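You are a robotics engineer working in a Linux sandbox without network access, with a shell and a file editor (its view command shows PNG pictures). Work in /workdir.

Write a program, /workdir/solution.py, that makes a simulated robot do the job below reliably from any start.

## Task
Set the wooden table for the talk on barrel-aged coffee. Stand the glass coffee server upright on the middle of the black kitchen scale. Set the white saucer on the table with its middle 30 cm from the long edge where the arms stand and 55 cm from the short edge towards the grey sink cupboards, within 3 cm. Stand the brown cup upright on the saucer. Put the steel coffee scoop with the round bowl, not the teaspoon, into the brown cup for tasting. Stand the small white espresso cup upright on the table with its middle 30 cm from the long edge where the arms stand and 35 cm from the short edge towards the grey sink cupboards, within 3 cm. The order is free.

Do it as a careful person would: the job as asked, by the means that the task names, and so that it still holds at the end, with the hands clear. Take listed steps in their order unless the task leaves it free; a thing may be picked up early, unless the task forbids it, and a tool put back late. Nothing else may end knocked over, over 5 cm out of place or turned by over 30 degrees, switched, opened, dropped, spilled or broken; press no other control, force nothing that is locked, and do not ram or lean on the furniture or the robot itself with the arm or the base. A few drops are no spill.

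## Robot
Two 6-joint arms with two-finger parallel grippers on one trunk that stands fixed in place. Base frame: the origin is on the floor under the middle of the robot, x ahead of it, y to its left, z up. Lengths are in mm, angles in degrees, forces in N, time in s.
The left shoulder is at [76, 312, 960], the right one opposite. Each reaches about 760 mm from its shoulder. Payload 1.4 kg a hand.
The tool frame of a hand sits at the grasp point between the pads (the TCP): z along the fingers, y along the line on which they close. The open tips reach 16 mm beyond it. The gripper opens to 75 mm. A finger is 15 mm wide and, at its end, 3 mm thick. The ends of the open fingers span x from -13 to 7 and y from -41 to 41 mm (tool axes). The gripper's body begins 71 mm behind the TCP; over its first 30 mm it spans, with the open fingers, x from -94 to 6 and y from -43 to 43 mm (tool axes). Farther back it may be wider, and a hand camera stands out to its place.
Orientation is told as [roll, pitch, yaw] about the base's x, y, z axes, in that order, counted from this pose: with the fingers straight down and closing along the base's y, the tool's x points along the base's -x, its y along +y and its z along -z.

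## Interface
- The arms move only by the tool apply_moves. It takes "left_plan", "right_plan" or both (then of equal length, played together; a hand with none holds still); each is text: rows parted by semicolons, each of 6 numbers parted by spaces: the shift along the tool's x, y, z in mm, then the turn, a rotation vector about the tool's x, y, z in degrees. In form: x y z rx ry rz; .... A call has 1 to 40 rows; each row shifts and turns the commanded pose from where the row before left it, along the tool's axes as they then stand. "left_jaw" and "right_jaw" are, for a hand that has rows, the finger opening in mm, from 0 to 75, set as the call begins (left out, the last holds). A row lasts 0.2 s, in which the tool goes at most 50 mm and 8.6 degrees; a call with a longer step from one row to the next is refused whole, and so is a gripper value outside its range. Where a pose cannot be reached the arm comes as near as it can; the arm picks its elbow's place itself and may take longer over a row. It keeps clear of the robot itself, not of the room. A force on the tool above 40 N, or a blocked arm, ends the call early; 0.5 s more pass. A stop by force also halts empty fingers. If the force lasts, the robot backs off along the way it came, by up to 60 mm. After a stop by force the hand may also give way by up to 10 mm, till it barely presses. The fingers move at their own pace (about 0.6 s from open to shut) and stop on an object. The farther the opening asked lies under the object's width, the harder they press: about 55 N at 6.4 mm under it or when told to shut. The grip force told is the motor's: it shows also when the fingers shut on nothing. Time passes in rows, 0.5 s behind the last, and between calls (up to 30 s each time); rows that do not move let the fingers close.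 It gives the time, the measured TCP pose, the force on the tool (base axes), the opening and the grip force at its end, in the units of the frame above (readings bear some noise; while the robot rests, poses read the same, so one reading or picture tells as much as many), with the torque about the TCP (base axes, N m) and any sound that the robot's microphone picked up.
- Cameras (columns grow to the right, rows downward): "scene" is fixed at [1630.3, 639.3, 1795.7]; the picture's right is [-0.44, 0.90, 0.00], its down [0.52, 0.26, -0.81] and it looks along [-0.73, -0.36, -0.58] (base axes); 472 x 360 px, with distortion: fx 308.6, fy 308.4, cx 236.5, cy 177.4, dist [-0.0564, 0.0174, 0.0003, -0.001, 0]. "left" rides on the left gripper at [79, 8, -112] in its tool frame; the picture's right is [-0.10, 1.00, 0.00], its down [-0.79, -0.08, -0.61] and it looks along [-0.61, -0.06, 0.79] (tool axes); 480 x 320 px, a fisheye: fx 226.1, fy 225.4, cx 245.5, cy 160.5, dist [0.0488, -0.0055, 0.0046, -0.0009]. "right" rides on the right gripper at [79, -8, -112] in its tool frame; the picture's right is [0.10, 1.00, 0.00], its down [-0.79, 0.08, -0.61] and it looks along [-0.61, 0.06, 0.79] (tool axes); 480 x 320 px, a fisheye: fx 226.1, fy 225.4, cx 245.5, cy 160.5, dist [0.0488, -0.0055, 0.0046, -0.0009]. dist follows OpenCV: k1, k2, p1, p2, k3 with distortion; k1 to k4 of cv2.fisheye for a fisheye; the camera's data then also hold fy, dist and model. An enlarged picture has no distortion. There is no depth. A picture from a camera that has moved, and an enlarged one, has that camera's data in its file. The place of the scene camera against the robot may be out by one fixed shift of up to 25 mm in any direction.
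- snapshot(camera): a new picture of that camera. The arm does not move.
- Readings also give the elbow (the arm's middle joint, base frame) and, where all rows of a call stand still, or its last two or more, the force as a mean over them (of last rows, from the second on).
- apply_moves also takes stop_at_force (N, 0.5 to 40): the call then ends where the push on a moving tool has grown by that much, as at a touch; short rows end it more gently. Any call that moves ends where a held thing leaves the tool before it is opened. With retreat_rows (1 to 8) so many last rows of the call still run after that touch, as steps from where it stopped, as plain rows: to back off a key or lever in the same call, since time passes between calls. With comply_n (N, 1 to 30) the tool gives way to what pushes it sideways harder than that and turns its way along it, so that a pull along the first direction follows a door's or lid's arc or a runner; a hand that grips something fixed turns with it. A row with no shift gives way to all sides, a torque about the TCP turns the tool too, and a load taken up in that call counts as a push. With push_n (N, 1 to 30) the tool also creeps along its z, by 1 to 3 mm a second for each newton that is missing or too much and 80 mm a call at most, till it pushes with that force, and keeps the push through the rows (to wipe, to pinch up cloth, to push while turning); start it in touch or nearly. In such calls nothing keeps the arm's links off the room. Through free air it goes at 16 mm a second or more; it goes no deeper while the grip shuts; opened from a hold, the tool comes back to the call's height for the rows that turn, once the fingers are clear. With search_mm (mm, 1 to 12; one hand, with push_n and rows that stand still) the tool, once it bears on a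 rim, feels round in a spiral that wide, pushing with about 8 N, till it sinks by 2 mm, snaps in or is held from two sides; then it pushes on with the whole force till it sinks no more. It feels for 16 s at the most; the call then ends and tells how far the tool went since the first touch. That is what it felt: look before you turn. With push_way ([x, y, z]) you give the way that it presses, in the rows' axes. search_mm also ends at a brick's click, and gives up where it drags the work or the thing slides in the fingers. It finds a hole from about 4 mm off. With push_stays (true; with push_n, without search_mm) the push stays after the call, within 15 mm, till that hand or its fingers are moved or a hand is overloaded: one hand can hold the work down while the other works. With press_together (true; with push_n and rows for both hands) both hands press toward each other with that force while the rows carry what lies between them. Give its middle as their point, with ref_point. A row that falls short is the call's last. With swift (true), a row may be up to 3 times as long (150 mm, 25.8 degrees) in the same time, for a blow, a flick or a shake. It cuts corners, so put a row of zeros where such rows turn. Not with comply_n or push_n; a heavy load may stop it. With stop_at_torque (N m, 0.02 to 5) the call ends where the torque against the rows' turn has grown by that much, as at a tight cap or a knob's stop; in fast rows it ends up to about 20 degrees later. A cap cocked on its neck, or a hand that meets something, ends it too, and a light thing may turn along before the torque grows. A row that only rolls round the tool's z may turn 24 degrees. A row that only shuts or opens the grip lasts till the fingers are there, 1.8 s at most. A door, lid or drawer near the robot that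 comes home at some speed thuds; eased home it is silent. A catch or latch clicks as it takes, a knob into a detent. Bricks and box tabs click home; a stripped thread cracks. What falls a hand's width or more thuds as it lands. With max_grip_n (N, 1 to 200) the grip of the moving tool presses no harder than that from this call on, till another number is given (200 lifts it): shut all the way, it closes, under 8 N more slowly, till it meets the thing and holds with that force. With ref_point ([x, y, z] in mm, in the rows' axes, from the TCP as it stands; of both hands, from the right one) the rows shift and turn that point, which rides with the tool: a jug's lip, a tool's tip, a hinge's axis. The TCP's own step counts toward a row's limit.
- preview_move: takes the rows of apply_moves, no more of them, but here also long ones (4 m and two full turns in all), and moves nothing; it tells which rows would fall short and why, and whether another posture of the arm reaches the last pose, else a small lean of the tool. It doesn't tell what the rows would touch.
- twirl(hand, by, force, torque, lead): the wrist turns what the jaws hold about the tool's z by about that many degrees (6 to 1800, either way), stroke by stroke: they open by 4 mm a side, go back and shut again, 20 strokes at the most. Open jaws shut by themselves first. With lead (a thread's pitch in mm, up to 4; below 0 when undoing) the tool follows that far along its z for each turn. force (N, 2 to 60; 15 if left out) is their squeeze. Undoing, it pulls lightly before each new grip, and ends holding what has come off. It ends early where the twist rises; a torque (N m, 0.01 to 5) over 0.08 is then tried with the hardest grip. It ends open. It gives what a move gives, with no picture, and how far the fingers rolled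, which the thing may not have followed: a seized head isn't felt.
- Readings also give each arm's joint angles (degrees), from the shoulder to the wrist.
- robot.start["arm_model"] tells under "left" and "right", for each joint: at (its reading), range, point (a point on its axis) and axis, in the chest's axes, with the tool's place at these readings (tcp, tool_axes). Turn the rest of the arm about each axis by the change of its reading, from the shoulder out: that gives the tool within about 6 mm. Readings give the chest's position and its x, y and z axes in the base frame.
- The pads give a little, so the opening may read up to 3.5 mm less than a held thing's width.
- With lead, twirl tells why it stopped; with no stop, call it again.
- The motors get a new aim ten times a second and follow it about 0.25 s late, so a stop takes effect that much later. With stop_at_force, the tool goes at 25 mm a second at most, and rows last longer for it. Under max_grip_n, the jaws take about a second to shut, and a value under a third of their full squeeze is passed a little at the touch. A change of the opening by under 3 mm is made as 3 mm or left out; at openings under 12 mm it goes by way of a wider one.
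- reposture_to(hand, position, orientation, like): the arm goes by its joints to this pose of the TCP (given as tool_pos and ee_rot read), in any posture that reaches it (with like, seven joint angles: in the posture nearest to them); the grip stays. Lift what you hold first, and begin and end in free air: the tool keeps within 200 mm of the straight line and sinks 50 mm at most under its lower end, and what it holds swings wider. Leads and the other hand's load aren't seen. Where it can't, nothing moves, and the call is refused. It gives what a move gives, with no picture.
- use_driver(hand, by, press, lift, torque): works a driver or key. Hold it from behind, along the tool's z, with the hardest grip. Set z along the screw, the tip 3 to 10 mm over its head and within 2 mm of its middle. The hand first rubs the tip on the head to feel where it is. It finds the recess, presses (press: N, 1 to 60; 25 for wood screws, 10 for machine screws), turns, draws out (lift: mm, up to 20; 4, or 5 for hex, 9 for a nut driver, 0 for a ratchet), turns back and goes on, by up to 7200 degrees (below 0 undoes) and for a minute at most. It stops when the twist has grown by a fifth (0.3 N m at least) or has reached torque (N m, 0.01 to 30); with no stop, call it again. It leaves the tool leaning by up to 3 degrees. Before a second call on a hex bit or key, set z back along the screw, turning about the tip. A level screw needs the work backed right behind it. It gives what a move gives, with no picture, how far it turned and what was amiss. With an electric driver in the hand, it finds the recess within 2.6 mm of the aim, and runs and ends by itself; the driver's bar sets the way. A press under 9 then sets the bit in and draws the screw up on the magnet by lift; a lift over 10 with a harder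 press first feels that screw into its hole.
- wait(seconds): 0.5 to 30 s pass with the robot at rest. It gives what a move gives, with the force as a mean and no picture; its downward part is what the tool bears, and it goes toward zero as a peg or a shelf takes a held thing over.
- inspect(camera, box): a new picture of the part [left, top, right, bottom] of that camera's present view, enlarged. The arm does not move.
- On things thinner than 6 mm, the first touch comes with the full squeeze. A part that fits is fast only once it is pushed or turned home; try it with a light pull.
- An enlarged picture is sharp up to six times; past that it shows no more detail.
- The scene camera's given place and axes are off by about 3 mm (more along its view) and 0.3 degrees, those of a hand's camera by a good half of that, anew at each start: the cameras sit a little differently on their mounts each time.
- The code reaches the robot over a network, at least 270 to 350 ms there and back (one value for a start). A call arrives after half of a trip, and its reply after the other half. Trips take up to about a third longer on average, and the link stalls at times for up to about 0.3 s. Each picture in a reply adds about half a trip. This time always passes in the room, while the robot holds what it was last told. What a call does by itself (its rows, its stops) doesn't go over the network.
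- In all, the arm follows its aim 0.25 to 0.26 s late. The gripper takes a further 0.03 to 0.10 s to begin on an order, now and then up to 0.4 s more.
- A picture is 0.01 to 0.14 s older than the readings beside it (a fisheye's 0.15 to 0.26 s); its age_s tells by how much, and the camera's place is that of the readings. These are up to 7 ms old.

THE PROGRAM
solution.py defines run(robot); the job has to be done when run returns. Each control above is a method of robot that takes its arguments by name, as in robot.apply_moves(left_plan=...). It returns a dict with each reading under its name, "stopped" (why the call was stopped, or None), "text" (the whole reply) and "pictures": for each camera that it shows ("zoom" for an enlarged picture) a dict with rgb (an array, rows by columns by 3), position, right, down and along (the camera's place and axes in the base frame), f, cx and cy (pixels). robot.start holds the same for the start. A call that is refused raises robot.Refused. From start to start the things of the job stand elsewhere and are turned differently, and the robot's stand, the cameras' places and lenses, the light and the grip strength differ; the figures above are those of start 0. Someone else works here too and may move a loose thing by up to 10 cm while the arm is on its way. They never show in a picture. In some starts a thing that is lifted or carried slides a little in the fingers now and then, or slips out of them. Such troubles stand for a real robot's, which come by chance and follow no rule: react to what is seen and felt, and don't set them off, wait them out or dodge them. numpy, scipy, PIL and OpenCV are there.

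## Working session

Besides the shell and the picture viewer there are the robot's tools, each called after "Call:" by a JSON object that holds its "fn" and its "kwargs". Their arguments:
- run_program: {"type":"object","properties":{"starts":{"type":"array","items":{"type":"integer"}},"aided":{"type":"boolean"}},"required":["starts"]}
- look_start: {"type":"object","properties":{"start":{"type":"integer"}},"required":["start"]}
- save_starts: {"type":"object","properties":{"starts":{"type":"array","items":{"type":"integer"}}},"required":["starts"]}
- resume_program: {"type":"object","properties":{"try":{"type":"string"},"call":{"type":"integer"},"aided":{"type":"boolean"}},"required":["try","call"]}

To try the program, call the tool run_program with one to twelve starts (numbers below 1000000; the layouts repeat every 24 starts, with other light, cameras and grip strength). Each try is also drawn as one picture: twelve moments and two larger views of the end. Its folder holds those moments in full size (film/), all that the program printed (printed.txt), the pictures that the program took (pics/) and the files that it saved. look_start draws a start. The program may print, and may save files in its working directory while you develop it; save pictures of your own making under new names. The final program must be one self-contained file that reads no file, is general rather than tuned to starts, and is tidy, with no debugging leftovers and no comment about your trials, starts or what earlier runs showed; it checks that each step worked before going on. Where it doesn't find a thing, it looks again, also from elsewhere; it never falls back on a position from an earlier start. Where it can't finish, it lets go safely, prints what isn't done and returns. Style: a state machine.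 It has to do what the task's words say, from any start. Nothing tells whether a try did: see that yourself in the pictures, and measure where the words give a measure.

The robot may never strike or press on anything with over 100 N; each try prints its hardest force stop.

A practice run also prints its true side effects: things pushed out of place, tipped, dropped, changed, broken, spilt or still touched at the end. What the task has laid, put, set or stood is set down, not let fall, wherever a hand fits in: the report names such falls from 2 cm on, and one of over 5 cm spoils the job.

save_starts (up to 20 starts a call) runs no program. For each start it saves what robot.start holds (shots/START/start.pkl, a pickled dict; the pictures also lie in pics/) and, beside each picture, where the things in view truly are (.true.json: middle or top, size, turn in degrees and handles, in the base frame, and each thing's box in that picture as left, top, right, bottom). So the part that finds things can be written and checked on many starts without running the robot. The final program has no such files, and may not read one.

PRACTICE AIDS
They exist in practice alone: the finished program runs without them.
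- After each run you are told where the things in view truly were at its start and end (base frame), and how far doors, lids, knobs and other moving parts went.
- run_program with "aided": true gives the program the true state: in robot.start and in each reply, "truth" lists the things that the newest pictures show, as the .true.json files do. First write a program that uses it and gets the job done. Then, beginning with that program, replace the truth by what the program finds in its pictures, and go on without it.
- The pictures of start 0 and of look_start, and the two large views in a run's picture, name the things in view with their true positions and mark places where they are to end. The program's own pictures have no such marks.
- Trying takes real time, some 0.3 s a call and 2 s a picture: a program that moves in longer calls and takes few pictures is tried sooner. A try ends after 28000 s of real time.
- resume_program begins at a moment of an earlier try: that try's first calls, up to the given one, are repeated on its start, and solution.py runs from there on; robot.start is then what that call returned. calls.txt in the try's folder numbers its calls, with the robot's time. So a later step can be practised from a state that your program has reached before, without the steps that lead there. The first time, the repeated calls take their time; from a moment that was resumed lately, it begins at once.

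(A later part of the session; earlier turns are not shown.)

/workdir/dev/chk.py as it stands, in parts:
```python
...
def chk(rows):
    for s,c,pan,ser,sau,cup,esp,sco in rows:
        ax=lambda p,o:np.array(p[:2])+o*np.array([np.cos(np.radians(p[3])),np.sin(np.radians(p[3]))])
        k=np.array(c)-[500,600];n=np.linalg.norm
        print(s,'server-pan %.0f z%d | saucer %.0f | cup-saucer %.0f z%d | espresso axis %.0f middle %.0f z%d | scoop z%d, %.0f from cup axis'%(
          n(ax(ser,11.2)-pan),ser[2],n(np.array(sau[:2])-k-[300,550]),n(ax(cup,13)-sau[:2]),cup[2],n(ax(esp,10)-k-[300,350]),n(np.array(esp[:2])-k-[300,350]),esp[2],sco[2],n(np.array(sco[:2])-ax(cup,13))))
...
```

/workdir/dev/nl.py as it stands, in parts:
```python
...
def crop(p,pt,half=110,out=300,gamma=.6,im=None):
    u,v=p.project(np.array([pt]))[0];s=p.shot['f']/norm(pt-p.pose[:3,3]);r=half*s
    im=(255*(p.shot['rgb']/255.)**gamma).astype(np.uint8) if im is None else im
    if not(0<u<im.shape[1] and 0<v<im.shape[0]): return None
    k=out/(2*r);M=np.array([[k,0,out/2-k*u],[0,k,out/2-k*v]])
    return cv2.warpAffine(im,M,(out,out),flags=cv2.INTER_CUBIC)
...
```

```bash
cd /workdir/dev; python3 - <<'EOF'
from chk import chk
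chk([
(115,(800,-75),(638,163),(643,148,978,101),(600,-122),(605,-109,935,-99),(600,-319,922,-82),(575,-138,960)),
(116,(850,75),(688,423),(688,435,978,-87),(649,22),(663,6,935,134),(665,-169,922,-158),(630,-5,959)),
(117,(850,75),(661,370),(659,355,978,103),(644,22),(652,30,935,-122),(656,-171,922,-137),(616,10,959)),
(118,(850,75),(688,398),(677,392,978,47),(651,28),(666,20,935,144),(645,-169,922,-28),(623,19,960)),
(119,(800,-125),(638,111),(626,102,978,42),(604,-175),(619,-178,935,163),(610,-380,922,163),(579,-186,959)),
(120,(800,325),(638,556),(639,540,978,113),(599,271),(607,281,935,-111),(592,65,922,56),(577,287,959)),
(121,(850,-125),(630,170),(634,182,978,-113),(654,-177),(649,-169,935,-92),(646,-368,922,-60),(612,-180,961)),
(122,(800,225),(638,484),(631,494,978,-53),(605,174),(600,163,935,61),(608,-16,922,-99),(584,195,959)),
(123,(850,75),(688,305),(697,290,978,94),(654,22),(668,16,935,174),(649,-177,922,1),(632,-6,960)),
(124,(850,-25),(644,270),(622,266,978,41),(655,-73),(670,-76,935,153),(640,-274,922,-10),(629,-81,959)),
(125,(850,75),(688,430),(680,440,978,-57),(645,26),(639,24,935,11),(654,-188,922,80),(626,4,961)),
(126,(850,75),(688,288),(692,305,978,-109),(648,25),(644,27,935,-1),(649,-182,922,57),(630,12,959))])
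EOF
cd /workdir; cmp solution.py runs/041_start126/solution.py && echo "solution.py is the file that ran"; for s in $(seq 115 126); do echo "$s: $(cat runs/041_start$s/printed.txt | tr '\n' '|')"; done
python3 - <<'EOF'
from PIL import Image, ImageDraw
sheet=Image.new('RGB',(4*400,3*305))
for k,s in enumerate(range(115,127)):
    im=Image.open(f'/workdir/runs/041_start{s}/film.png').convert('RGB');w,h=im.size
    t=im.crop((58,h-400,582,h)).resize((400,305));ImageDraw.Draw(t).text((4,4),str(s),fill=(255,255,255));sheet.paste(t,(k%4*400,k//4*305))
sheet.save('/workdir/dev/ends_041.png')
EOF
ls runs/041_start115/film
```

```text
115 server-pan 5 z978 | saucer 3 | cup-saucer 3 z935 | espresso axis 4 middle 6 z922 | scoop z960, 32 from cup axis
116 server-pan 1 z978 | saucer 3 | cup-saucer 8 z935 | espresso axis 6 middle 16 z922 | scoop z959, 31 from cup axis
117 server-pan 6 z978 | saucer 7 | cup-saucer 3 z935 | espresso axis 3 middle 7 z922 | scoop z959, 30 from cup axis
118 server-pan 4 z978 | saucer 3 | cup-saucer 4 z935 | espresso axis 4 middle 8 z922 | scoop z960, 34 from cup axis
119 server-pan 4 z978 | saucer 4 | cup-saucer 3 z935 | espresso axis 2 middle 11 z922 | scoop z959, 30 from cup axis
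120 server-pan 7 z978 | saucer 4 | cup-saucer 4 z935 | espresso axis 3 middle 13 z922 | scoop z959, 31 from cup axis
121 server-pan 2 z978 | saucer 4 | cup-saucer 7 z935 | espresso axis 2 middle 8 z922 | scoop z961, 37 from cup axis
122 server-pan 1 z978 | saucer 5 | cup-saucer 1 z935 | espresso axis 6 middle 12 z922 | scoop z959, 30 from cup axis
123 server-pan 9 z978 | saucer 5 | cup-saucer 5 z935 | espresso axis 9 middle 2 z922 | scoop z960, 33 from cup axis
124 server-pan 14 z978 | saucer 5 | cup-saucer 4 z935 | espresso axis 1 middle 10 z922 | scoop z959, 31 from cup axis
125 server-pan 2 z978 | saucer 5 | cup-saucer 7 z935 | espresso axis 7 middle 14 z922 | scoop z961, 34 from cup axis
126 server-pan 6 z978 | saucer 2 | cup-saucer 9 z935 | espresso axis 5 middle 7 z922 | scoop z959, 31 from cup axis
solution.py is the file that ran
115: 
116: let_go: the left arm cannot reach its aim|
117: 
118: the brown cup is not before the hand|
119: the left arm sags far under its load|
120: 
121: the left arm sags far under its load|
122: 
123: 
124: let_go: the left arm cannot reach its aim|
125: 
126: 
00_0s.png
01_24s.png
02_53s.png
03_77s.png
04_138s.png
05_163s.png
06_213s.png
07_251s.png
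08_322s.png
09_404s.png
10_476s.png
11_567s.png
```

View /workdir/dev/ends_041.png

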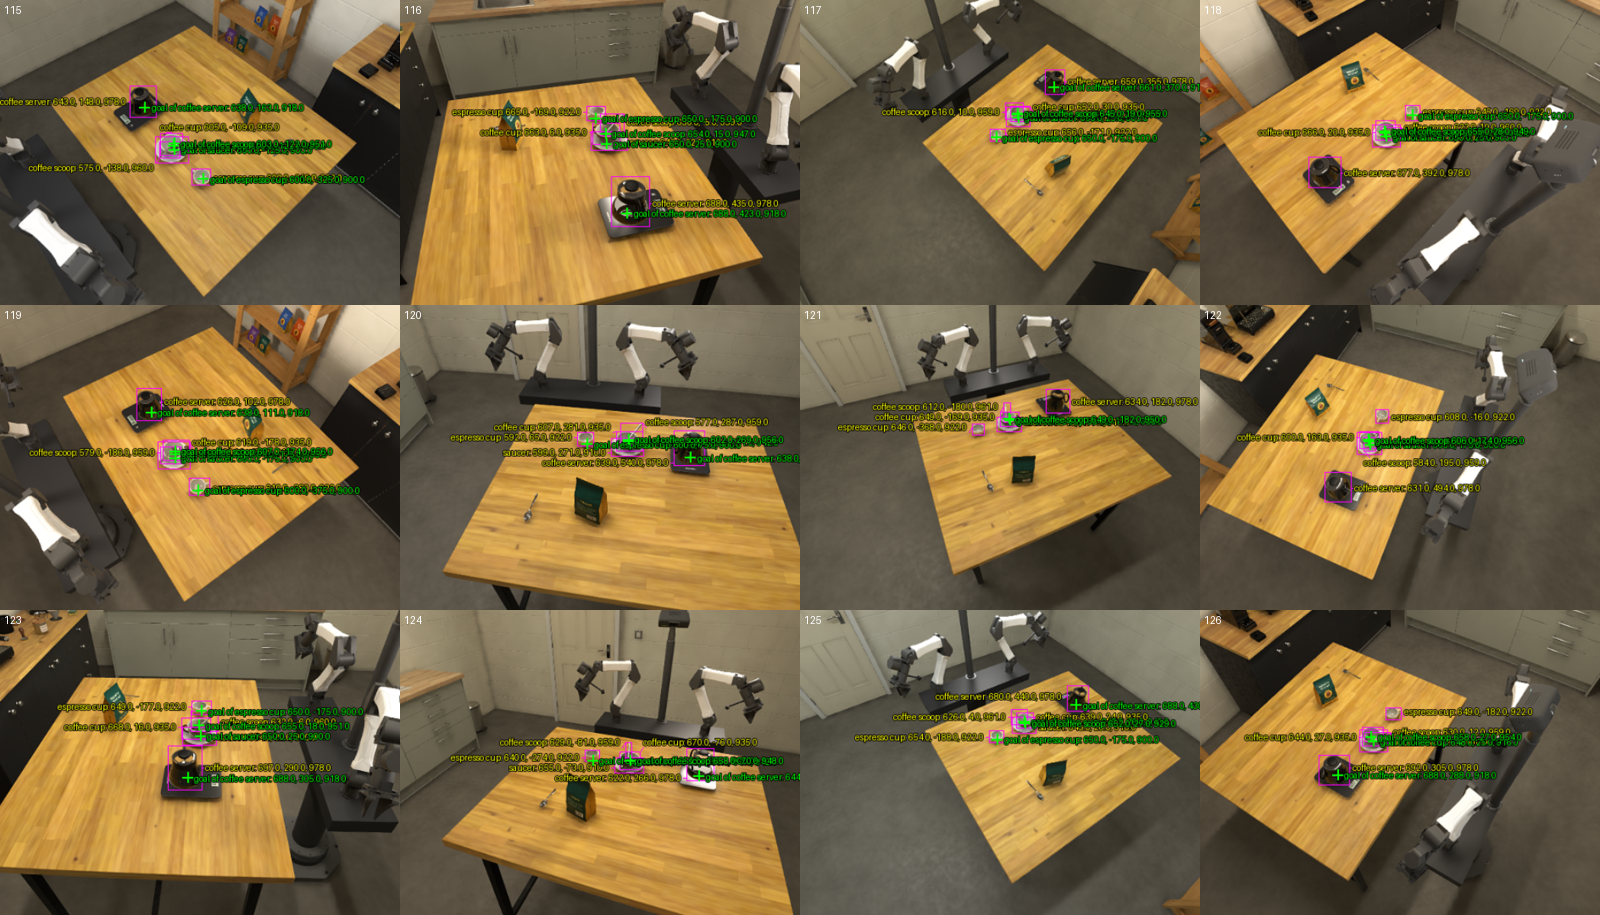

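Call:
{"fn": "run_program", "kwargs": {"starts": [127,128,129,130,131,132,133,134,135,136,137,138], "aided": false}}

```text
start 127: the program ran to its end; ended at 642 s after 319 calls; force stops 0; side effects: none; picture: runs/042_start127/film.png
truly, at the start (base frame, mm): coffee server middle [525.0, -143.0, 960.0], turned 1.0 degrees; kitchen scale pan top [738.0, 89.0, 918.0], turned -90.0 degrees; saucer middle [827.0, -166.0, 910.0], turned -78.0 degrees; tasting table top [900.0, -175.0, 900.0], turned -90.0 degrees; coffee cup middle [526.0, -296.0, 929.0], turned -5.0 degrees; espresso cup middle [538.0, -520.0, 922.0], turned -104.0 degrees; coffee scoop middle [443.0, 81.0, 912.0], turned 58.0 degrees; server lid middle [536.0, -143.0, 1017.0], turned 1.0 degrees; kitchen scale tare button middle [634.0, 34.0, 919.0], slid to -0.0 (shut 0.0, open 2.0)
truly, at the end (base frame, mm): coffee server middle [738.0, 74.0, 978.0], turned 14.0 degrees; kitchen scale pan top [738.0, 89.0, 918.0], turned -90.0 degrees; saucer middle [846.0, -82.0, 910.0], turned -69.0 degrees; tasting table top [900.0, -175.0, 900.0], turned -90.0 degrees; coffee cup middle [526.0, -296.0, 929.0], turned -5.0 degrees; espresso cup middle [710.0, -416.0, 922.0], turned -115.0 degrees; coffee scoop middle [443.0, 81.0, 912.0], turned 58.0 degrees
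truly, parts that move: kitchen scale tare button slides from 0 (shut) to 2 (open) mm: -0 at the start, -0 to -0 on the way, -0 at the end
the left arm sags far under its load
the saucer is not before the hand
not done: the saucer is not in its place
not done: the brown cup is not in its place
not done: the scoop is not in its place

start 128: the program ran to its end; ended at 840 s after 436 calls; force stops 0; side effects: none; picture: runs/042_start128/film.png
truly, at the start (base frame, mm): coffee server middle [461.0, -3.0, 960.0], turned -3.0 degrees; kitchen scale pan top [616.0, 170.0, 918.0], turned -90.0 degrees; saucer middle [692.0, -104.0, 910.0], turned 69.0 degrees; tasting table top [850.0, -125.0, 900.0], turned -90.0 degrees; coffee cup middle [424.0, -167.0, 929.0], turned 138.0 degrees; espresso cup middle [415.0, -489.0, 922.0], turned -74.0 degrees; coffee scoop middle [379.0, 187.0, 912.0], turned 92.0 degrees; kitchen scale tare button middle [512.0, 115.0, 919.0], slid to -0.0 (shut 0.0, open 2.0); kitchen scale middle [598.0, 170.0, 909.0], turned -90.0 degrees; server lid middle [472.0, -4.0, 1017.0], turned -3.0 degrees
truly, at the end (base frame, mm): coffee server middle [602.0, 161.0, 978.0], turned 20.0 degrees; kitchen scale pan top [616.0, 170.0, 918.0], turned -90.0 degrees; saucer middle [650.0, -183.0, 910.0], turned 62.0 degrees; tasting table top [850.0, -125.0, 900.0], turned -90.0 degrees; coffee cup middle [654.0, -191.0, 935.0], turned 126.0 degrees; espresso cup middle [647.0, -366.0, 922.0], turned -77.0 degrees; coffee scoop middle [614.0, -186.0, 960.0], turned 177.0 degrees
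truly, parts that move: kitchen scale tare button slides from 0 (shut) to 2 (open) mm: -0 at the start, -0 to -0 on the way, -0 at the end
the server has slipped in the fingers
the left arm sags far under its load

start 129: the program ran to its end; ended at 780 s after 407 calls; force stops 0; side effects: none; picture: runs/042_start129/film.png
truly, at the start (base frame, mm): coffee server middle [488.0, 115.0, 960.0], turned -136.0 degrees; kitchen scale pan top [688.0, 315.0, 918.0], turned -90.0 degrees; saucer middle [756.0, 116.0, 910.0], turned -28.0 degrees; tasting table top [850.0, -25.0, 900.0], turned -90.0 degrees; coffee cup middle [430.0, -96.0, 929.0], turned -142.0 degrees; espresso cup middle [576.0, -259.0, 922.0], turned -66.0 degrees; coffee scoop middle [426.0, 283.0, 912.0], turned 2.0 degrees; kitchen scale tare button middle [584.0, 260.0, 919.0], slid to -0.0 (shut 0.0, open 2.0); server lid middle [480.0, 107.0, 1017.0], turned -136.0 degrees; kitchen scale middle [670.0, 315.0, 909.0], turned -90.0 degrees
truly, at the end (base frame, mm): coffee server middle [697.0, 325.0, 978.0], turned -87.0 degrees; saucer middle [658.0, -74.0, 910.0], turned -88.0 degrees; tasting table top [850.0, -25.0, 900.0], turned -90.0 degrees; coffee cup middle [676.0, -71.0, 935.0], turned -146.0 degrees; espresso cup middle [651.0, -266.0, 922.0], turned -65.0 degrees; coffee scoop middle [637.0, -90.0, 959.0], turned -164.0 degrees
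truly, parts that move: kitchen scale tare button slides from 0 (shut) to 2 (open) mm: -0 at the start, -0 to -0 on the way, -0 at the end
carry: stopped in row 5 (left hand): the held thing left the tool; the commanded pose is now the measured one
grasp: the server is not in the fingers
carry: stopped in row 11 (left hand): the held thing left the tool; the commanded pose is now the measured one

start 130: the program ran to its end; ended at 467 s after 277 calls; force stops 0; side effects: none; picture: runs/042_start130/film.png
truly, at the start (base frame, mm): coffee server middle [426.0, 101.0, 960.0], turned -90.0 degrees; kitchen scale pan top [614.0, 270.0, 918.0], turned -90.0 degrees; saucer middle [729.0, 95.0, 910.0], turned -93.0 degrees; tasting table top [850.0, -25.0, 900.0], turned -90.0 degrees; coffee cup middle [421.0, -132.0, 929.0], turned -176.0 degrees; espresso cup middle [500.0, -401.0, 922.0], turned -91.0 degrees; coffee scoop middle [425.0, 363.0, 912.0], turned 64.0 degrees; server lid middle [426.0, 90.0, 1017.0], turned -90.0 degrees; kitchen scale middle [596.0, 270.0, 909.0], turned -90.0 degrees
truly, at the end (base frame, mm): coffee server middle [582.0, 285.0, 978.0], turned -120.0 degrees; kitchen scale pan top [614.0, 270.0, 918.0], turned -90.0 degrees; saucer middle [646.0, -71.0, 910.0], turned -138.0 degrees; tasting table top [850.0, -25.0, 900.0], turned -90.0 degrees; coffee cup middle [667.0, -68.0, 935.0], turned -176.0 degrees; espresso cup middle [652.0, -265.0, 922.0], turned -94.0 degrees; coffee scoop middle [623.0, -74.0, 959.0], turned -168.0 degrees
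truly, parts that move: kitchen scale tare button slides from 0 (shut) to 2 (open) mm: -0 at the start, -0 to -0 on the way, -0 at the end

start 131: the program ran to its end; ended at 571 s after 349 calls; force stops 0; side effects: none; picture: runs/042_start131/film.png
truly, at the start (base frame, mm): coffee server middle [381.0, 456.0, 960.0], turned -44.0 degrees; kitchen scale pan top [638.0, 596.0, 918.0], turned -90.0 degrees; saucer middle [753.0, 339.0, 910.0], turned 16.0 degrees; tasting table top [800.0, 225.0, 900.0], turned -90.0 degrees; coffee cup middle [402.0, 254.0, 929.0], turned -107.0 degrees; espresso cup middle [352.0, -45.0, 922.0], turned 135.0 degrees; coffee scoop middle [384.0, 699.0, 912.0], turned 33.0 degrees; server lid middle [389.0, 448.0, 1017.0], turned -44.0 degrees
truly, at the end (base frame, mm): coffee server middle [627.0, 599.0, 978.0], turned -44.0 degrees; saucer middle [603.0, 170.0, 910.0], turned 24.0 degrees; tasting table top [800.0, 225.0, 900.0], turned -90.0 degrees; coffee cup middle [607.0, 184.0, 935.0], turned -113.0 degrees; espresso cup middle [611.0, -30.0, 922.0], turned 137.0 degrees; coffee scoop middle [579.0, 151.0, 959.0], turned -148.0 degrees; kitchen scale tare button middle [534.0, 541.0, 919.0], slid to -0.0 (shut 0.0, open 2.0)
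truly, parts that move: kitchen scale tare button slides from 0 (shut) to 2 (open) mm: -0 at the start, -0 to -0 on the way, -0 at the end

start 132: the program ran to its end; ended at 516 s after 329 calls; force stops 0; side effects: none; picture: runs/042_start132/film.png
truly, at the start (base frame, mm): coffee server middle [433.0, 293.0, 960.0], turned 166.0 degrees; kitchen scale pan top [625.0, 470.0, 918.0], turned -90.0 degrees; saucer middle [647.0, 234.0, 910.0], turned 137.0 degrees; tasting table top [850.0, 175.0, 900.0], turned -90.0 degrees; coffee cup middle [457.0, 13.0, 929.0], turned 25.0 degrees; espresso cup middle [416.0, -203.0, 922.0], turned -116.0 degrees; coffee scoop middle [390.0, 478.0, 912.0], turned -121.0 degrees; server lid middle [422.0, 296.0, 1017.0], turned 166.0 degrees; kitchen scale tare button middle [521.0, 415.0, 919.0], slid to -0.0 (shut 0.0, open 2.0); kitchen scale middle [607.0, 470.0, 909.0], turned -90.0 degrees
truly, at the end (base frame, mm): coffee server middle [624.0, 459.0, 978.0], turned 105.0 degrees; kitchen scale pan top [625.0, 470.0, 918.0], turned -90.0 degrees; saucer middle [652.0, 119.0, 910.0], turned 122.0 degrees; tasting table top [850.0, 175.0, 900.0], turned -90.0 degrees; coffee cup middle [644.0, 114.0, 935.0], turned 34.0 degrees; espresso cup middle [653.0, -69.0, 922.0], turned -116.0 degrees; coffee scoop middle [627.0, 109.0, 959.0], turned -157.0 degrees
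truly, parts that move: kitchen scale tare button slides from 0 (shut) to 2 (open) mm: -0 at the start, -0 to -0 on the way, -0 at the end

start 133: the program ran to its end; ended at 552 s after 310 calls; force stops 0; side effects: none; picture: runs/042_start133/film.png
truly, at the start (base frame, mm): coffee server middle [496.0, 257.0, 960.0], turned 14.0 degrees; kitchen scale pan top [722.0, 470.0, 918.0], turned -90.0 degrees; saucer middle [726.0, 275.0, 910.0], turned 179.0 degrees; tasting table top [850.0, 175.0, 900.0], turned -90.0 degrees; coffee cup middle [440.0, 92.0, 929.0], turned 72.0 degrees; espresso cup middle [638.0, -149.0, 922.0], turned -125.0 degrees; coffee scoop middle [403.0, 510.0, 912.0], turned 137.0 degrees; server lid middle [507.0, 260.0, 1017.0], turned 14.0 degrees; kitchen scale tare button middle [618.0, 415.0, 919.0], slid to -0.0 (shut 0.0, open 2.0); kitchen scale middle [704.0, 470.0, 909.0], turned -90.0 degrees
truly, at the end (base frame, mm): coffee server middle [719.0, 462.0, 978.0], turned 45.0 degrees; saucer middle [649.0, 125.0, 910.0], turned 154.0 degrees; tasting table top [850.0, 175.0, 900.0], turned -90.0 degrees; coffee cup middle [657.0, 113.0, 935.0], turned 70.0 degrees; espresso cup middle [661.0, -64.0, 922.0], turned -124.0 degrees; coffee scoop middle [632.0, 115.0, 959.0], turned -162.0 degrees
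truly, parts that move: kitchen scale tare button slides from 0 (shut) to 2 (open) mm: -0 at the start, -0 to -0 on the way, -0 at the end
the saucer is not before the hand

start 134: the program ran to its end; ended at 602 s after 407 calls; force stops 0; side effects: none; picture: runs/042_start134/film.png
truly, at the start (base frame, mm): coffee server middle [493.0, 76.0, 960.0], turned -147.0 degrees; kitchen scale pan top [738.0, 259.0, 918.0], turned -90.0 degrees; saucer middle [783.0, -17.0, 910.0], turned 96.0 degrees; tasting table top [900.0, -75.0, 900.0], turned -90.0 degrees; coffee cup middle [531.0, -97.0, 929.0], turned 10.0 degrees; espresso cup middle [516.0, -232.0, 922.0], turned 86.0 degrees; coffee scoop middle [455.0, 288.0, 912.0], turned -101.0 degrees; server lid middle [484.0, 70.0, 1017.0], turned -147.0 degrees; kitchen scale middle [720.0, 259.0, 909.0], turned -90.0 degrees
truly, at the end (base frame, mm): coffee server middle [731.0, 270.0, 978.0], turned -51.0 degrees; saucer middle [695.0, -130.0, 910.0], turned 125.0 degrees; tasting table top [900.0, -75.0, 900.0], turned -90.0 degrees; coffee cup middle [685.0, -128.0, 935.0], turned 6.0 degrees; espresso cup middle [702.0, -339.0, 922.0], turned 60.0 degrees; coffee scoop middle [670.0, -140.0, 960.0], turned -164.0 degrees
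truly, parts that move: kitchen scale tare button slides from 0 (shut) to 2 (open) mm: -0 at the start, -0 to -0 on the way, -0 at the end

start 135: the program ran to its end; ended at 479 s after 293 calls; force stops 0; side effects: none; picture: runs/042_start135/film.png
truly, at the start (base frame, mm): coffee server middle [370.0, 268.0, 960.0], turned -29.0 degrees; kitchen scale pan top [610.0, 420.0, 918.0], turned -90.0 degrees; saucer middle [683.0, 179.0, 910.0], turned 0.0 degrees; tasting table top [800.0, 125.0, 900.0], turned -90.0 degrees; coffee cup middle [391.0, 53.0, 929.0], turned 139.0 degrees; espresso cup middle [362.0, -257.0, 922.0], turned 108.0 degrees; coffee scoop middle [371.0, 502.0, 912.0], turned -120.0 degrees; server lid middle [380.0, 263.0, 1017.0], turned -29.0 degrees; kitchen scale tare button middle [506.0, 365.0, 919.0], slid to -0.0 (shut 0.0, open 2.0); kitchen scale middle [592.0, 420.0, 909.0], turned -90.0 degrees
truly, at the end (base frame, mm): coffee server middle [596.0, 426.0, 978.0], turned -49.0 degrees; kitchen scale pan top [610.0, 420.0, 918.0], turned -90.0 degrees; saucer middle [602.0, 73.0, 910.0], turned -52.0 degrees; tasting table top [800.0, 125.0, 900.0], turned -90.0 degrees; coffee cup middle [616.0, 64.0, 935.0], turned 141.0 degrees; espresso cup middle [605.0, -138.0, 922.0], turned 101.0 degrees; coffee scoop middle [583.0, 51.0, 959.0], turned -147.0 degrees
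truly, parts that move: kitchen scale tare button slides from 0 (shut) to 2 (open) mm: -0 at the start, -0 to -0 on the way, -0 at the end

start 136: the program ran to its end; ended at 635 s after 374 calls; force stops 0; side effects: none; picture: runs/042_start136/film.png
truly, at the start (base frame, mm): coffee server middle [451.0, -11.0, 960.0], turned 170.0 degrees; kitchen scale pan top [688.0, 186.0, 918.0], turned -90.0 degrees; saucer middle [750.0, -55.0, 910.0], turned 16.0 degrees; tasting table top [850.0, -25.0, 900.0], turned -90.0 degrees; coffee cup middle [401.0, -181.0, 929.0], turned -78.0 degrees; espresso cup middle [551.0, -317.0, 922.0], turned -46.0 degrees; coffee scoop middle [411.0, 189.0, 912.0], turned -141.0 degrees; kitchen scale tare button middle [584.0, 131.0, 919.0], slid to -0.0 (shut 0.0, open 2.0); server lid middle [440.0, -9.0, 1017.0], turned 170.0 degrees; kitchen scale middle [670.0, 186.0, 909.0], turned -90.0 degrees
truly, at the end (base frame, mm): coffee server middle [677.0, 176.0, 978.0], turned 60.0 degrees; kitchen scale pan top [688.0, 186.0, 918.0], turned -90.0 degrees; saucer middle [651.0, -77.0, 910.0], turned 31.0 degrees; tasting table top [850.0, -25.0, 900.0], turned -90.0 degrees; coffee cup middle [656.0, -65.0, 935.0], turned -87.0 degrees; espresso cup middle [653.0, -266.0, 922.0], turned -47.0 degrees; coffee scoop middle [632.0, -58.0, 959.0], turned 152.0 degrees
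truly, parts that move: kitchen scale tare button slides from 0 (shut) to 2 (open) mm: -0 at the start, -0 to -0 on the way, -0 at the end
the server has slipped in the fingers

start 137: the program ran to its end; ended at 870 s after 503 calls; force stops 0; side effects: none; picture: runs/042_start137/film.png
truly, at the start (base frame, mm): coffee server middle [450.0, 421.0, 960.0], turned -90.0 degrees; kitchen scale pan top [638.0, 590.0, 918.0], turned -90.0 degrees; saucer middle [746.0, 347.0, 910.0], turned 37.0 degrees; tasting table top [800.0, 225.0, 900.0], turned -90.0 degrees; coffee cup middle [395.0, 207.0, 929.0], turned -69.0 degrees; espresso cup middle [345.0, 4.0, 922.0], turned -74.0 degrees; coffee scoop middle [390.0, 576.0, 912.0], turned 46.0 degrees; server lid middle [450.0, 410.0, 1017.0], turned -90.0 degrees; kitchen scale tare button middle [534.0, 535.0, 919.0], slid to -0.0 (shut 0.0, open 2.0)
truly, at the end (base frame, mm): coffee server middle [628.0, 597.0, 978.0], turned -35.0 degrees; saucer middle [603.0, 175.0, 910.0], turned 54.0 degrees; tasting table top [800.0, 225.0, 900.0], turned -90.0 degrees; coffee cup middle [598.0, 182.0, 935.0], turned -69.0 degrees; espresso cup middle [605.0, -13.0, 922.0], turned -80.0 degrees; coffee scoop middle [581.0, 148.0, 959.0], turned -139.0 degrees; kitchen scale tare button middle [534.0, 535.0, 919.0], slid to -0.0 (shut 0.0, open 2.0)
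truly, parts that move: kitchen scale tare button slides from 0 (shut) to 2 (open) mm: -0 at the start, -0 to -0 on the way, -0 at the end
grasp: the server is not in the fingers
the server has slipped in the fingers

start 138: the program ran to its end; ended at 579 s after 368 calls; force stops 0; side effects: none; picture: runs/042_start138/film.png
truly, at the start (base frame, mm): coffee server middle [446.0, 307.0, 960.0], turned 175.0 degrees; kitchen scale pan top [638.0, 485.0, 918.0], turned -90.0 degrees; saucer middle [703.0, 217.0, 910.0], turned 108.0 degrees; tasting table top [800.0, 225.0, 900.0], turned -90.0 degrees; coffee cup middle [390.0, 151.0, 929.0], turned -31.0 degrees; espresso cup middle [349.0, -153.0, 922.0], turned 23.0 degrees; coffee scoop middle [458.0, 625.0, 912.0], turned 83.0 degrees; server lid middle [435.0, 308.0, 1017.0], turned 175.0 degrees
truly, at the end (base frame, mm): coffee server middle [628.0, 498.0, 978.0], turned -59.0 degrees; saucer middle [601.0, 168.0, 910.0], turned 78.0 degrees; tasting table top [800.0, 225.0, 900.0], turned -90.0 degrees; coffee cup middle [592.0, 169.0, 935.0], turned -25.0 degrees; espresso cup middle [597.0, -32.0, 922.0], turned 22.0 degrees; coffee scoop middle [583.0, 142.0, 959.0], turned -141.0 degrees
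truly, parts that move: kitchen scale tare button slides from 0 (shut) to 2 (open) mm: -0 at the start, -0 to -0 on the way, -0 at the end
```

```bash
cd /workdir/dev; python3 - <<'EOF'
from chk import chk
chk([
(127,(900,-175),(738,89),(738,74,978,14),(846,-82),(526,-296,929,-5),(710,-416,922,-115),(443,81,912)),
(128,(850,-125),(616,170),(602,161,978,20),(650,-183),(654,-191,935,126),(647,-366,922,-77),(614,-186,960)),
(129,(850,-25),(688,315),(697,325,978,-87),(658,-74),(676,-71,935,-146),(651,-266,922,-65),(637,-90,959)),
(130,(850,-25),(614,270),(582,285,978,-120),(646,-71),(667,-68,935,-176),(652,-265,922,-94),(623,-74,959)),
(131,(800,225),(638,596),(627,599,978,-44),(603,170),(607,184,935,-113),(611,-30,922,137),(579,151,959)),
(132,(850,175),(625,470),(624,459,978,105),(652,119),(644,114,935,34),(653,-69,922,-116),(627,109,959)),
(133,(850,175),(722,470),(719,462,978,45),(649,125),(657,113,935,70),(661,-64,922,-124),(632,115,959)),
(134,(900,-75),(738,259),(731,270,978,-51),(695,-130),(685,-128,935,6),(702,-339,922,60),(670,-140,960)),
(135,(800,125),(610,420),(596,426,978,-49),(602,73),(616,64,935,141),(605,-138,922,101),(583,51,959)),
(136,(850,-25),(688,186),(677,176,978,60),(651,-77),(656,-65,935,-87),(653,-266,922,-47),(632,-58,959)),
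(137,(800,225),(638,590),(628,597,978,-35),(603,175),(598,182,935,-69),(605,-13,922,-80),(581,148,959)),
(138,(800,225),(638,485),(628,498,978,-59),(601,168),(592,169,935,-25),(597,-32,922,22),(583,142,959))])
EOF
ls /workdir/runs/042_start130/pics | head -30; ls /workdir/runs/042_start130/pics | wc -l; cat t73.py; cat show.py util.py
```

```text
127 server-pan 16 z978 | saucer 204 | cup-saucer 375 z929 | espresso axis 6 middle 13 z922 | scoop z912, 390 from cup axis
128 server-pan 6 z978 | saucer 8 | cup-saucer 4 z935 | espresso axis 1 middle 9 z922 | scoop z960, 33 from cup axis
129 server-pan 10 z978 | saucer 8 | cup-saucer 8 z935 | espresso axis 5 middle 9 z922 | scoop z959, 31 from cup axis
130 server-pan 38 z978 | saucer 6 | cup-saucer 8 z935 | espresso axis 1 middle 10 z922 | scoop z959, 31 from cup axis
131 server-pan 6 z978 | saucer 6 | cup-saucer 2 z935 | espresso axis 4 middle 12 z922 | scoop z959, 31 from cup axis
132 server-pan 4 z978 | saucer 6 | cup-saucer 4 z935 | espresso axis 3 middle 7 z922 | scoop z959, 30 from cup axis
133 server-pan 5 z978 | saucer 1 | cup-saucer 12 z935 | espresso axis 6 middle 16 z922 | scoop z959, 31 from cup axis
134 server-pan 2 z978 | saucer 7 | cup-saucer 4 z935 | espresso axis 9 middle 14 z922 | scoop z960, 31 from cup axis
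135 server-pan 7 z978 | saucer 3 | cup-saucer 4 z935 | espresso axis 4 middle 14 z922 | scoop z959, 31 from cup axis
136 server-pan 5 z978 | saucer 2 | cup-saucer 6 z935 | espresso axis 10 middle 9 z922 | scoop z959, 32 from cup axis
137 server-pan 1 z978 | saucer 3 | cup-saucer 5 z935 | espresso axis 7 middle 13 z922 | scoop z959, 31 from cup axis
138 server-pan 5 z978 | saucer 7 | cup-saucer 5 z935 | espresso axis 7 middle 8 z922 | scoop z959, 30 from cup axis
000_left.json
000_left.png
000_right.json
000_right.png
000_scene.json
000_scene.png
007_scene.json
007_scene.png
008_zoom.json
008_zoom.png
009_zoom.json
009_zoom.png
010_zoom.json
010_zoom.png
011_zoom.json
011_zoom.png
012_zoom.json
012_zoom.png
013_zoom.json
013_zoom.png
014_zoom.json
014_zoom.png
017_left.json
017_left.png
020_left.json
020_left.png
022_left.json
022_left.png
025_left.json
025_left.png
236
from t43 import *
def surveys(run):
    L=NL(run);k=0
    while k<len(L):
        if L[k]['state']=='survey':
            j=k;i=k-1
            while L[i]['state']=='look_around':i-=1
            hands=[x for x in L[i:k] if x['kind']=='pic' and x['state']=='look_around']
            while k<len(L)-1 and L[k]['state']=='survey':k+=1
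            S=L[j];pics=[picture(x) for x in L[j:k] if x['kind']=='pic'];hv=[]
            for x in hands:
                a=fake_arm(x,x['cam']);a.error=S['arms'][x['cam']]['error'];hv.append(Rig.hand_picture(a,dict(x['shot'],rgb=rgb(x))))
            yield S,pics,hv,L[k]
        k+=1
def tpose(e,t):
    T=tp(e,t.name)
    T[2,3]-=dict(saucer=10,server=60,scoop=12,scale=18).get(t.name,29 if t.name=='brown cup' else 22)
    if abs(T[2,3])<2.5:T[2,3]=0
    return T
if __name__=='__main__':
    run,name=sys.argv[1:3]
    for S,pics,hv,E in surveys(run):
        sc=scene_at(E);t=[t for t in sc.things if t.name==name][0];T=tpose(S,t);t.pose=None
        P,s=sc.search(t,pics+hv);P2,s2=polish(t,T,pics+hv)
        print(S['n'],len(pics),len(hv),'search %.2f'%s,difference(T,P)[[0,1,2,5]],'at truth %.2f'%s2,difference(T,P2)[[0,1,5]])
        print('   ',[ '%.2f/%.1f'%(a[0]/max(b[0],1e-3),b[0]) for p in pics+hv for a,b in [tally(body_votes,t,P2[None],[p])] if b[0]>.05])
        if len(sys.argv)>3 and int(sys.argv[3])==S['n']:
            ims=[crop(p,T[:3,3]+[0,0,50],130,260,im=draw(p,[(t,P2)])) for p in pics+hv];sheet([i for i in ims if i is not None],5)
from util import *
def load(run):
    L=pickle.load(open(f'/workdir/runs/{run}/log.pkl','rb'))
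    fs=[(f,json.load(open(f[:-4]+'.json'))) for f in sorted(glob.glob(f'/workdir/runs/{run}/pics/*.png'),key=lambda f:int(f.split('/')[-1].split('_')[0])) if '/000_' not in f]
    for e in L:
        if e['kind']=='pic':
            for k,(f,j) in enumerate(fs):
                if e['cam'] in f.split('/')[-1] and int(f.split('/')[-1].split('_')[0])>=e['n']-1 and np.allclose(j['position'],e['shot']['position'],atol=.2) and np.allclose(j['along'],e['shot']['along'],atol=2e-3) and abs(j.get('cx',0)-e['shot']['cx'])<.6:
                    e['file']=f;fs=fs[k+1:];break
    return L
def rgb(e): return cv2.imread(e['file'])[:,:,::-1].copy()
def shot_of(f):
    j=json.load(open(f[:-4]+'.json'));j['rgb']=cv2.imread(f)[:,:,::-1].copy();return j
def rebuild(run):
    """Rig with table and map from a run's folder, and its log."""
    L=load(run);fs=sorted(glob.glob(f'/workdir/runs/{run}/pics/*.png'));s=int(run.split('start')[1])
    fs=[f for f in fs if '/000_' not in f];over=shot_of(fs[0]);tiles=[]
    for f in fs[1:]:
        if 'zoom' not in f:break
        tiles.append(shot_of(f))
    st=[e for e in L if e['kind']=='start'];st=st[0]['start'] if st else pickle.load(open(f'/workdir/shots/{s}/start.pkl','rb'))
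    rig=Rig(Fake(dict(start=st,over=over,tiles=tiles,hands=[])));rig.scan=lambda *a:[Picture(t,rig.table.camera) for t in tiles]
    rig.tiles=rig.find_table()
    for e in L:
        if e['kind']=='pic': e['shot']=dict(e['shot'],rgb=rgb(e))
    return rig,L
if __name__=='__main__':
    L=load(sys.argv[1]);ims=[]
    for e in L:
        if e['kind']=='pic' and any(k in e['tag']+' '+e['cam'] for k in sys.argv[3:]):
            im=(255*(rgb(e)/255.)**.75).astype(np.uint8);cv2.putText(im,f"{e['n']} {e['tag']} {e.get('located','')}",(3,14),0,.5,(0,255,0),1);ims.append(im)
    sheet(ims,int(sys.argv[2]))
import sys;sys.path.insert(0,'/workdir/dev')
from sol import *
import pickle,json,glob,time
np.set_printoptions(precision=1,suppress=True,linewidth=170)
def truth(s):
    th={}
    for c in ['scene','left','right']:
        for t in json.load(open(f'/workdir/shots/{s%24}/pics/000_{c}.true.json'))['things']: th.setdefault(t['name'],t)
    o={}
    def P(n,off,dy):
        t=th[n];c=t.get('centre',t.get('top'));return shift(c[0],c[1])@turn('z',t['yaw']+dy)@shift(off)
    o['saucer']=P('saucer',0,0);o['brown cup']=P('coffee cup',-13,180);o['espresso cup']=P('espresso cup',-10,180)
    o['server']=P('coffee server',-11.2,180);o['scoop']=P('coffee scoop',-53.5,0);o['scale']=P('kitchen scale pan',-18,90)
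    return o,np.array(th['tasting table']['top'][:2])-[500,600]
class Fake:
    def __init__(s,d): s.d=d;s.start=d['start'];s.tiles=list(d['tiles']);s.hands=list(d['hands'])
    def snapshot(s,camera): return {'pictures':{camera:s.d['over'] if camera=='scene' else s.hands.pop(0)[1]}}
def replay(f):
    d=pickle.load(open(f,'rb'));rig=Rig(Fake(d))
    def scan(): return [Picture(t,rig.table.camera) for t in d['tiles']]
    rig.scan=scan;tiles=rig.find_table();hands=[rig.look(rig.arms[k%2]) for k in range(4)]
    return rig,tiles,hands
def draw(p,things,gamma=.8):
    im=(255*(p.shot['rgb']/255.)**gamma).astype(np.uint8).copy()
    for t,T in things:
        pts=[ring(r,z,AROUND) for r,z in t.discs[-1:]]+([t.handle[0]] if t.handle else [])+([oblong(110,85,18,0)] if t.faces else [])
        for u,v in p.project(apply(T,np.vstack(pts))):
            if abs(u)<2000 and abs(v)<2000: cv2.circle(im,(int(round(u)),int(round(v))),1,(0,255,0),-1)
    c,_=cv2.findContours((p.visible<.5).astype(np.uint8),cv2.RETR_LIST,cv2.CHAIN_APPROX_NONE);cv2.drawContours(im,c,-1,(255,0,255),1)
    return im
def sheet(ims,n,f='/workdir/dev/m.png',k=1.):
    h=max(i.shape[0] for i in ims);w=max(i.shape[1] for i in ims);M=np.zeros(((len(ims)+n-1)//n*h,n*w,3),np.uint8)
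    for j,i in enumerate(ims): M[j//n*h:j//n*h+i.shape[0],j%n*w:j%n*w+i.shape[1]]=i
    cv2.imwrite(f,cv2.resize(M,None,fx=k,fy=k,interpolation=cv2.INTER_AREA)[:,:,::-1])
```

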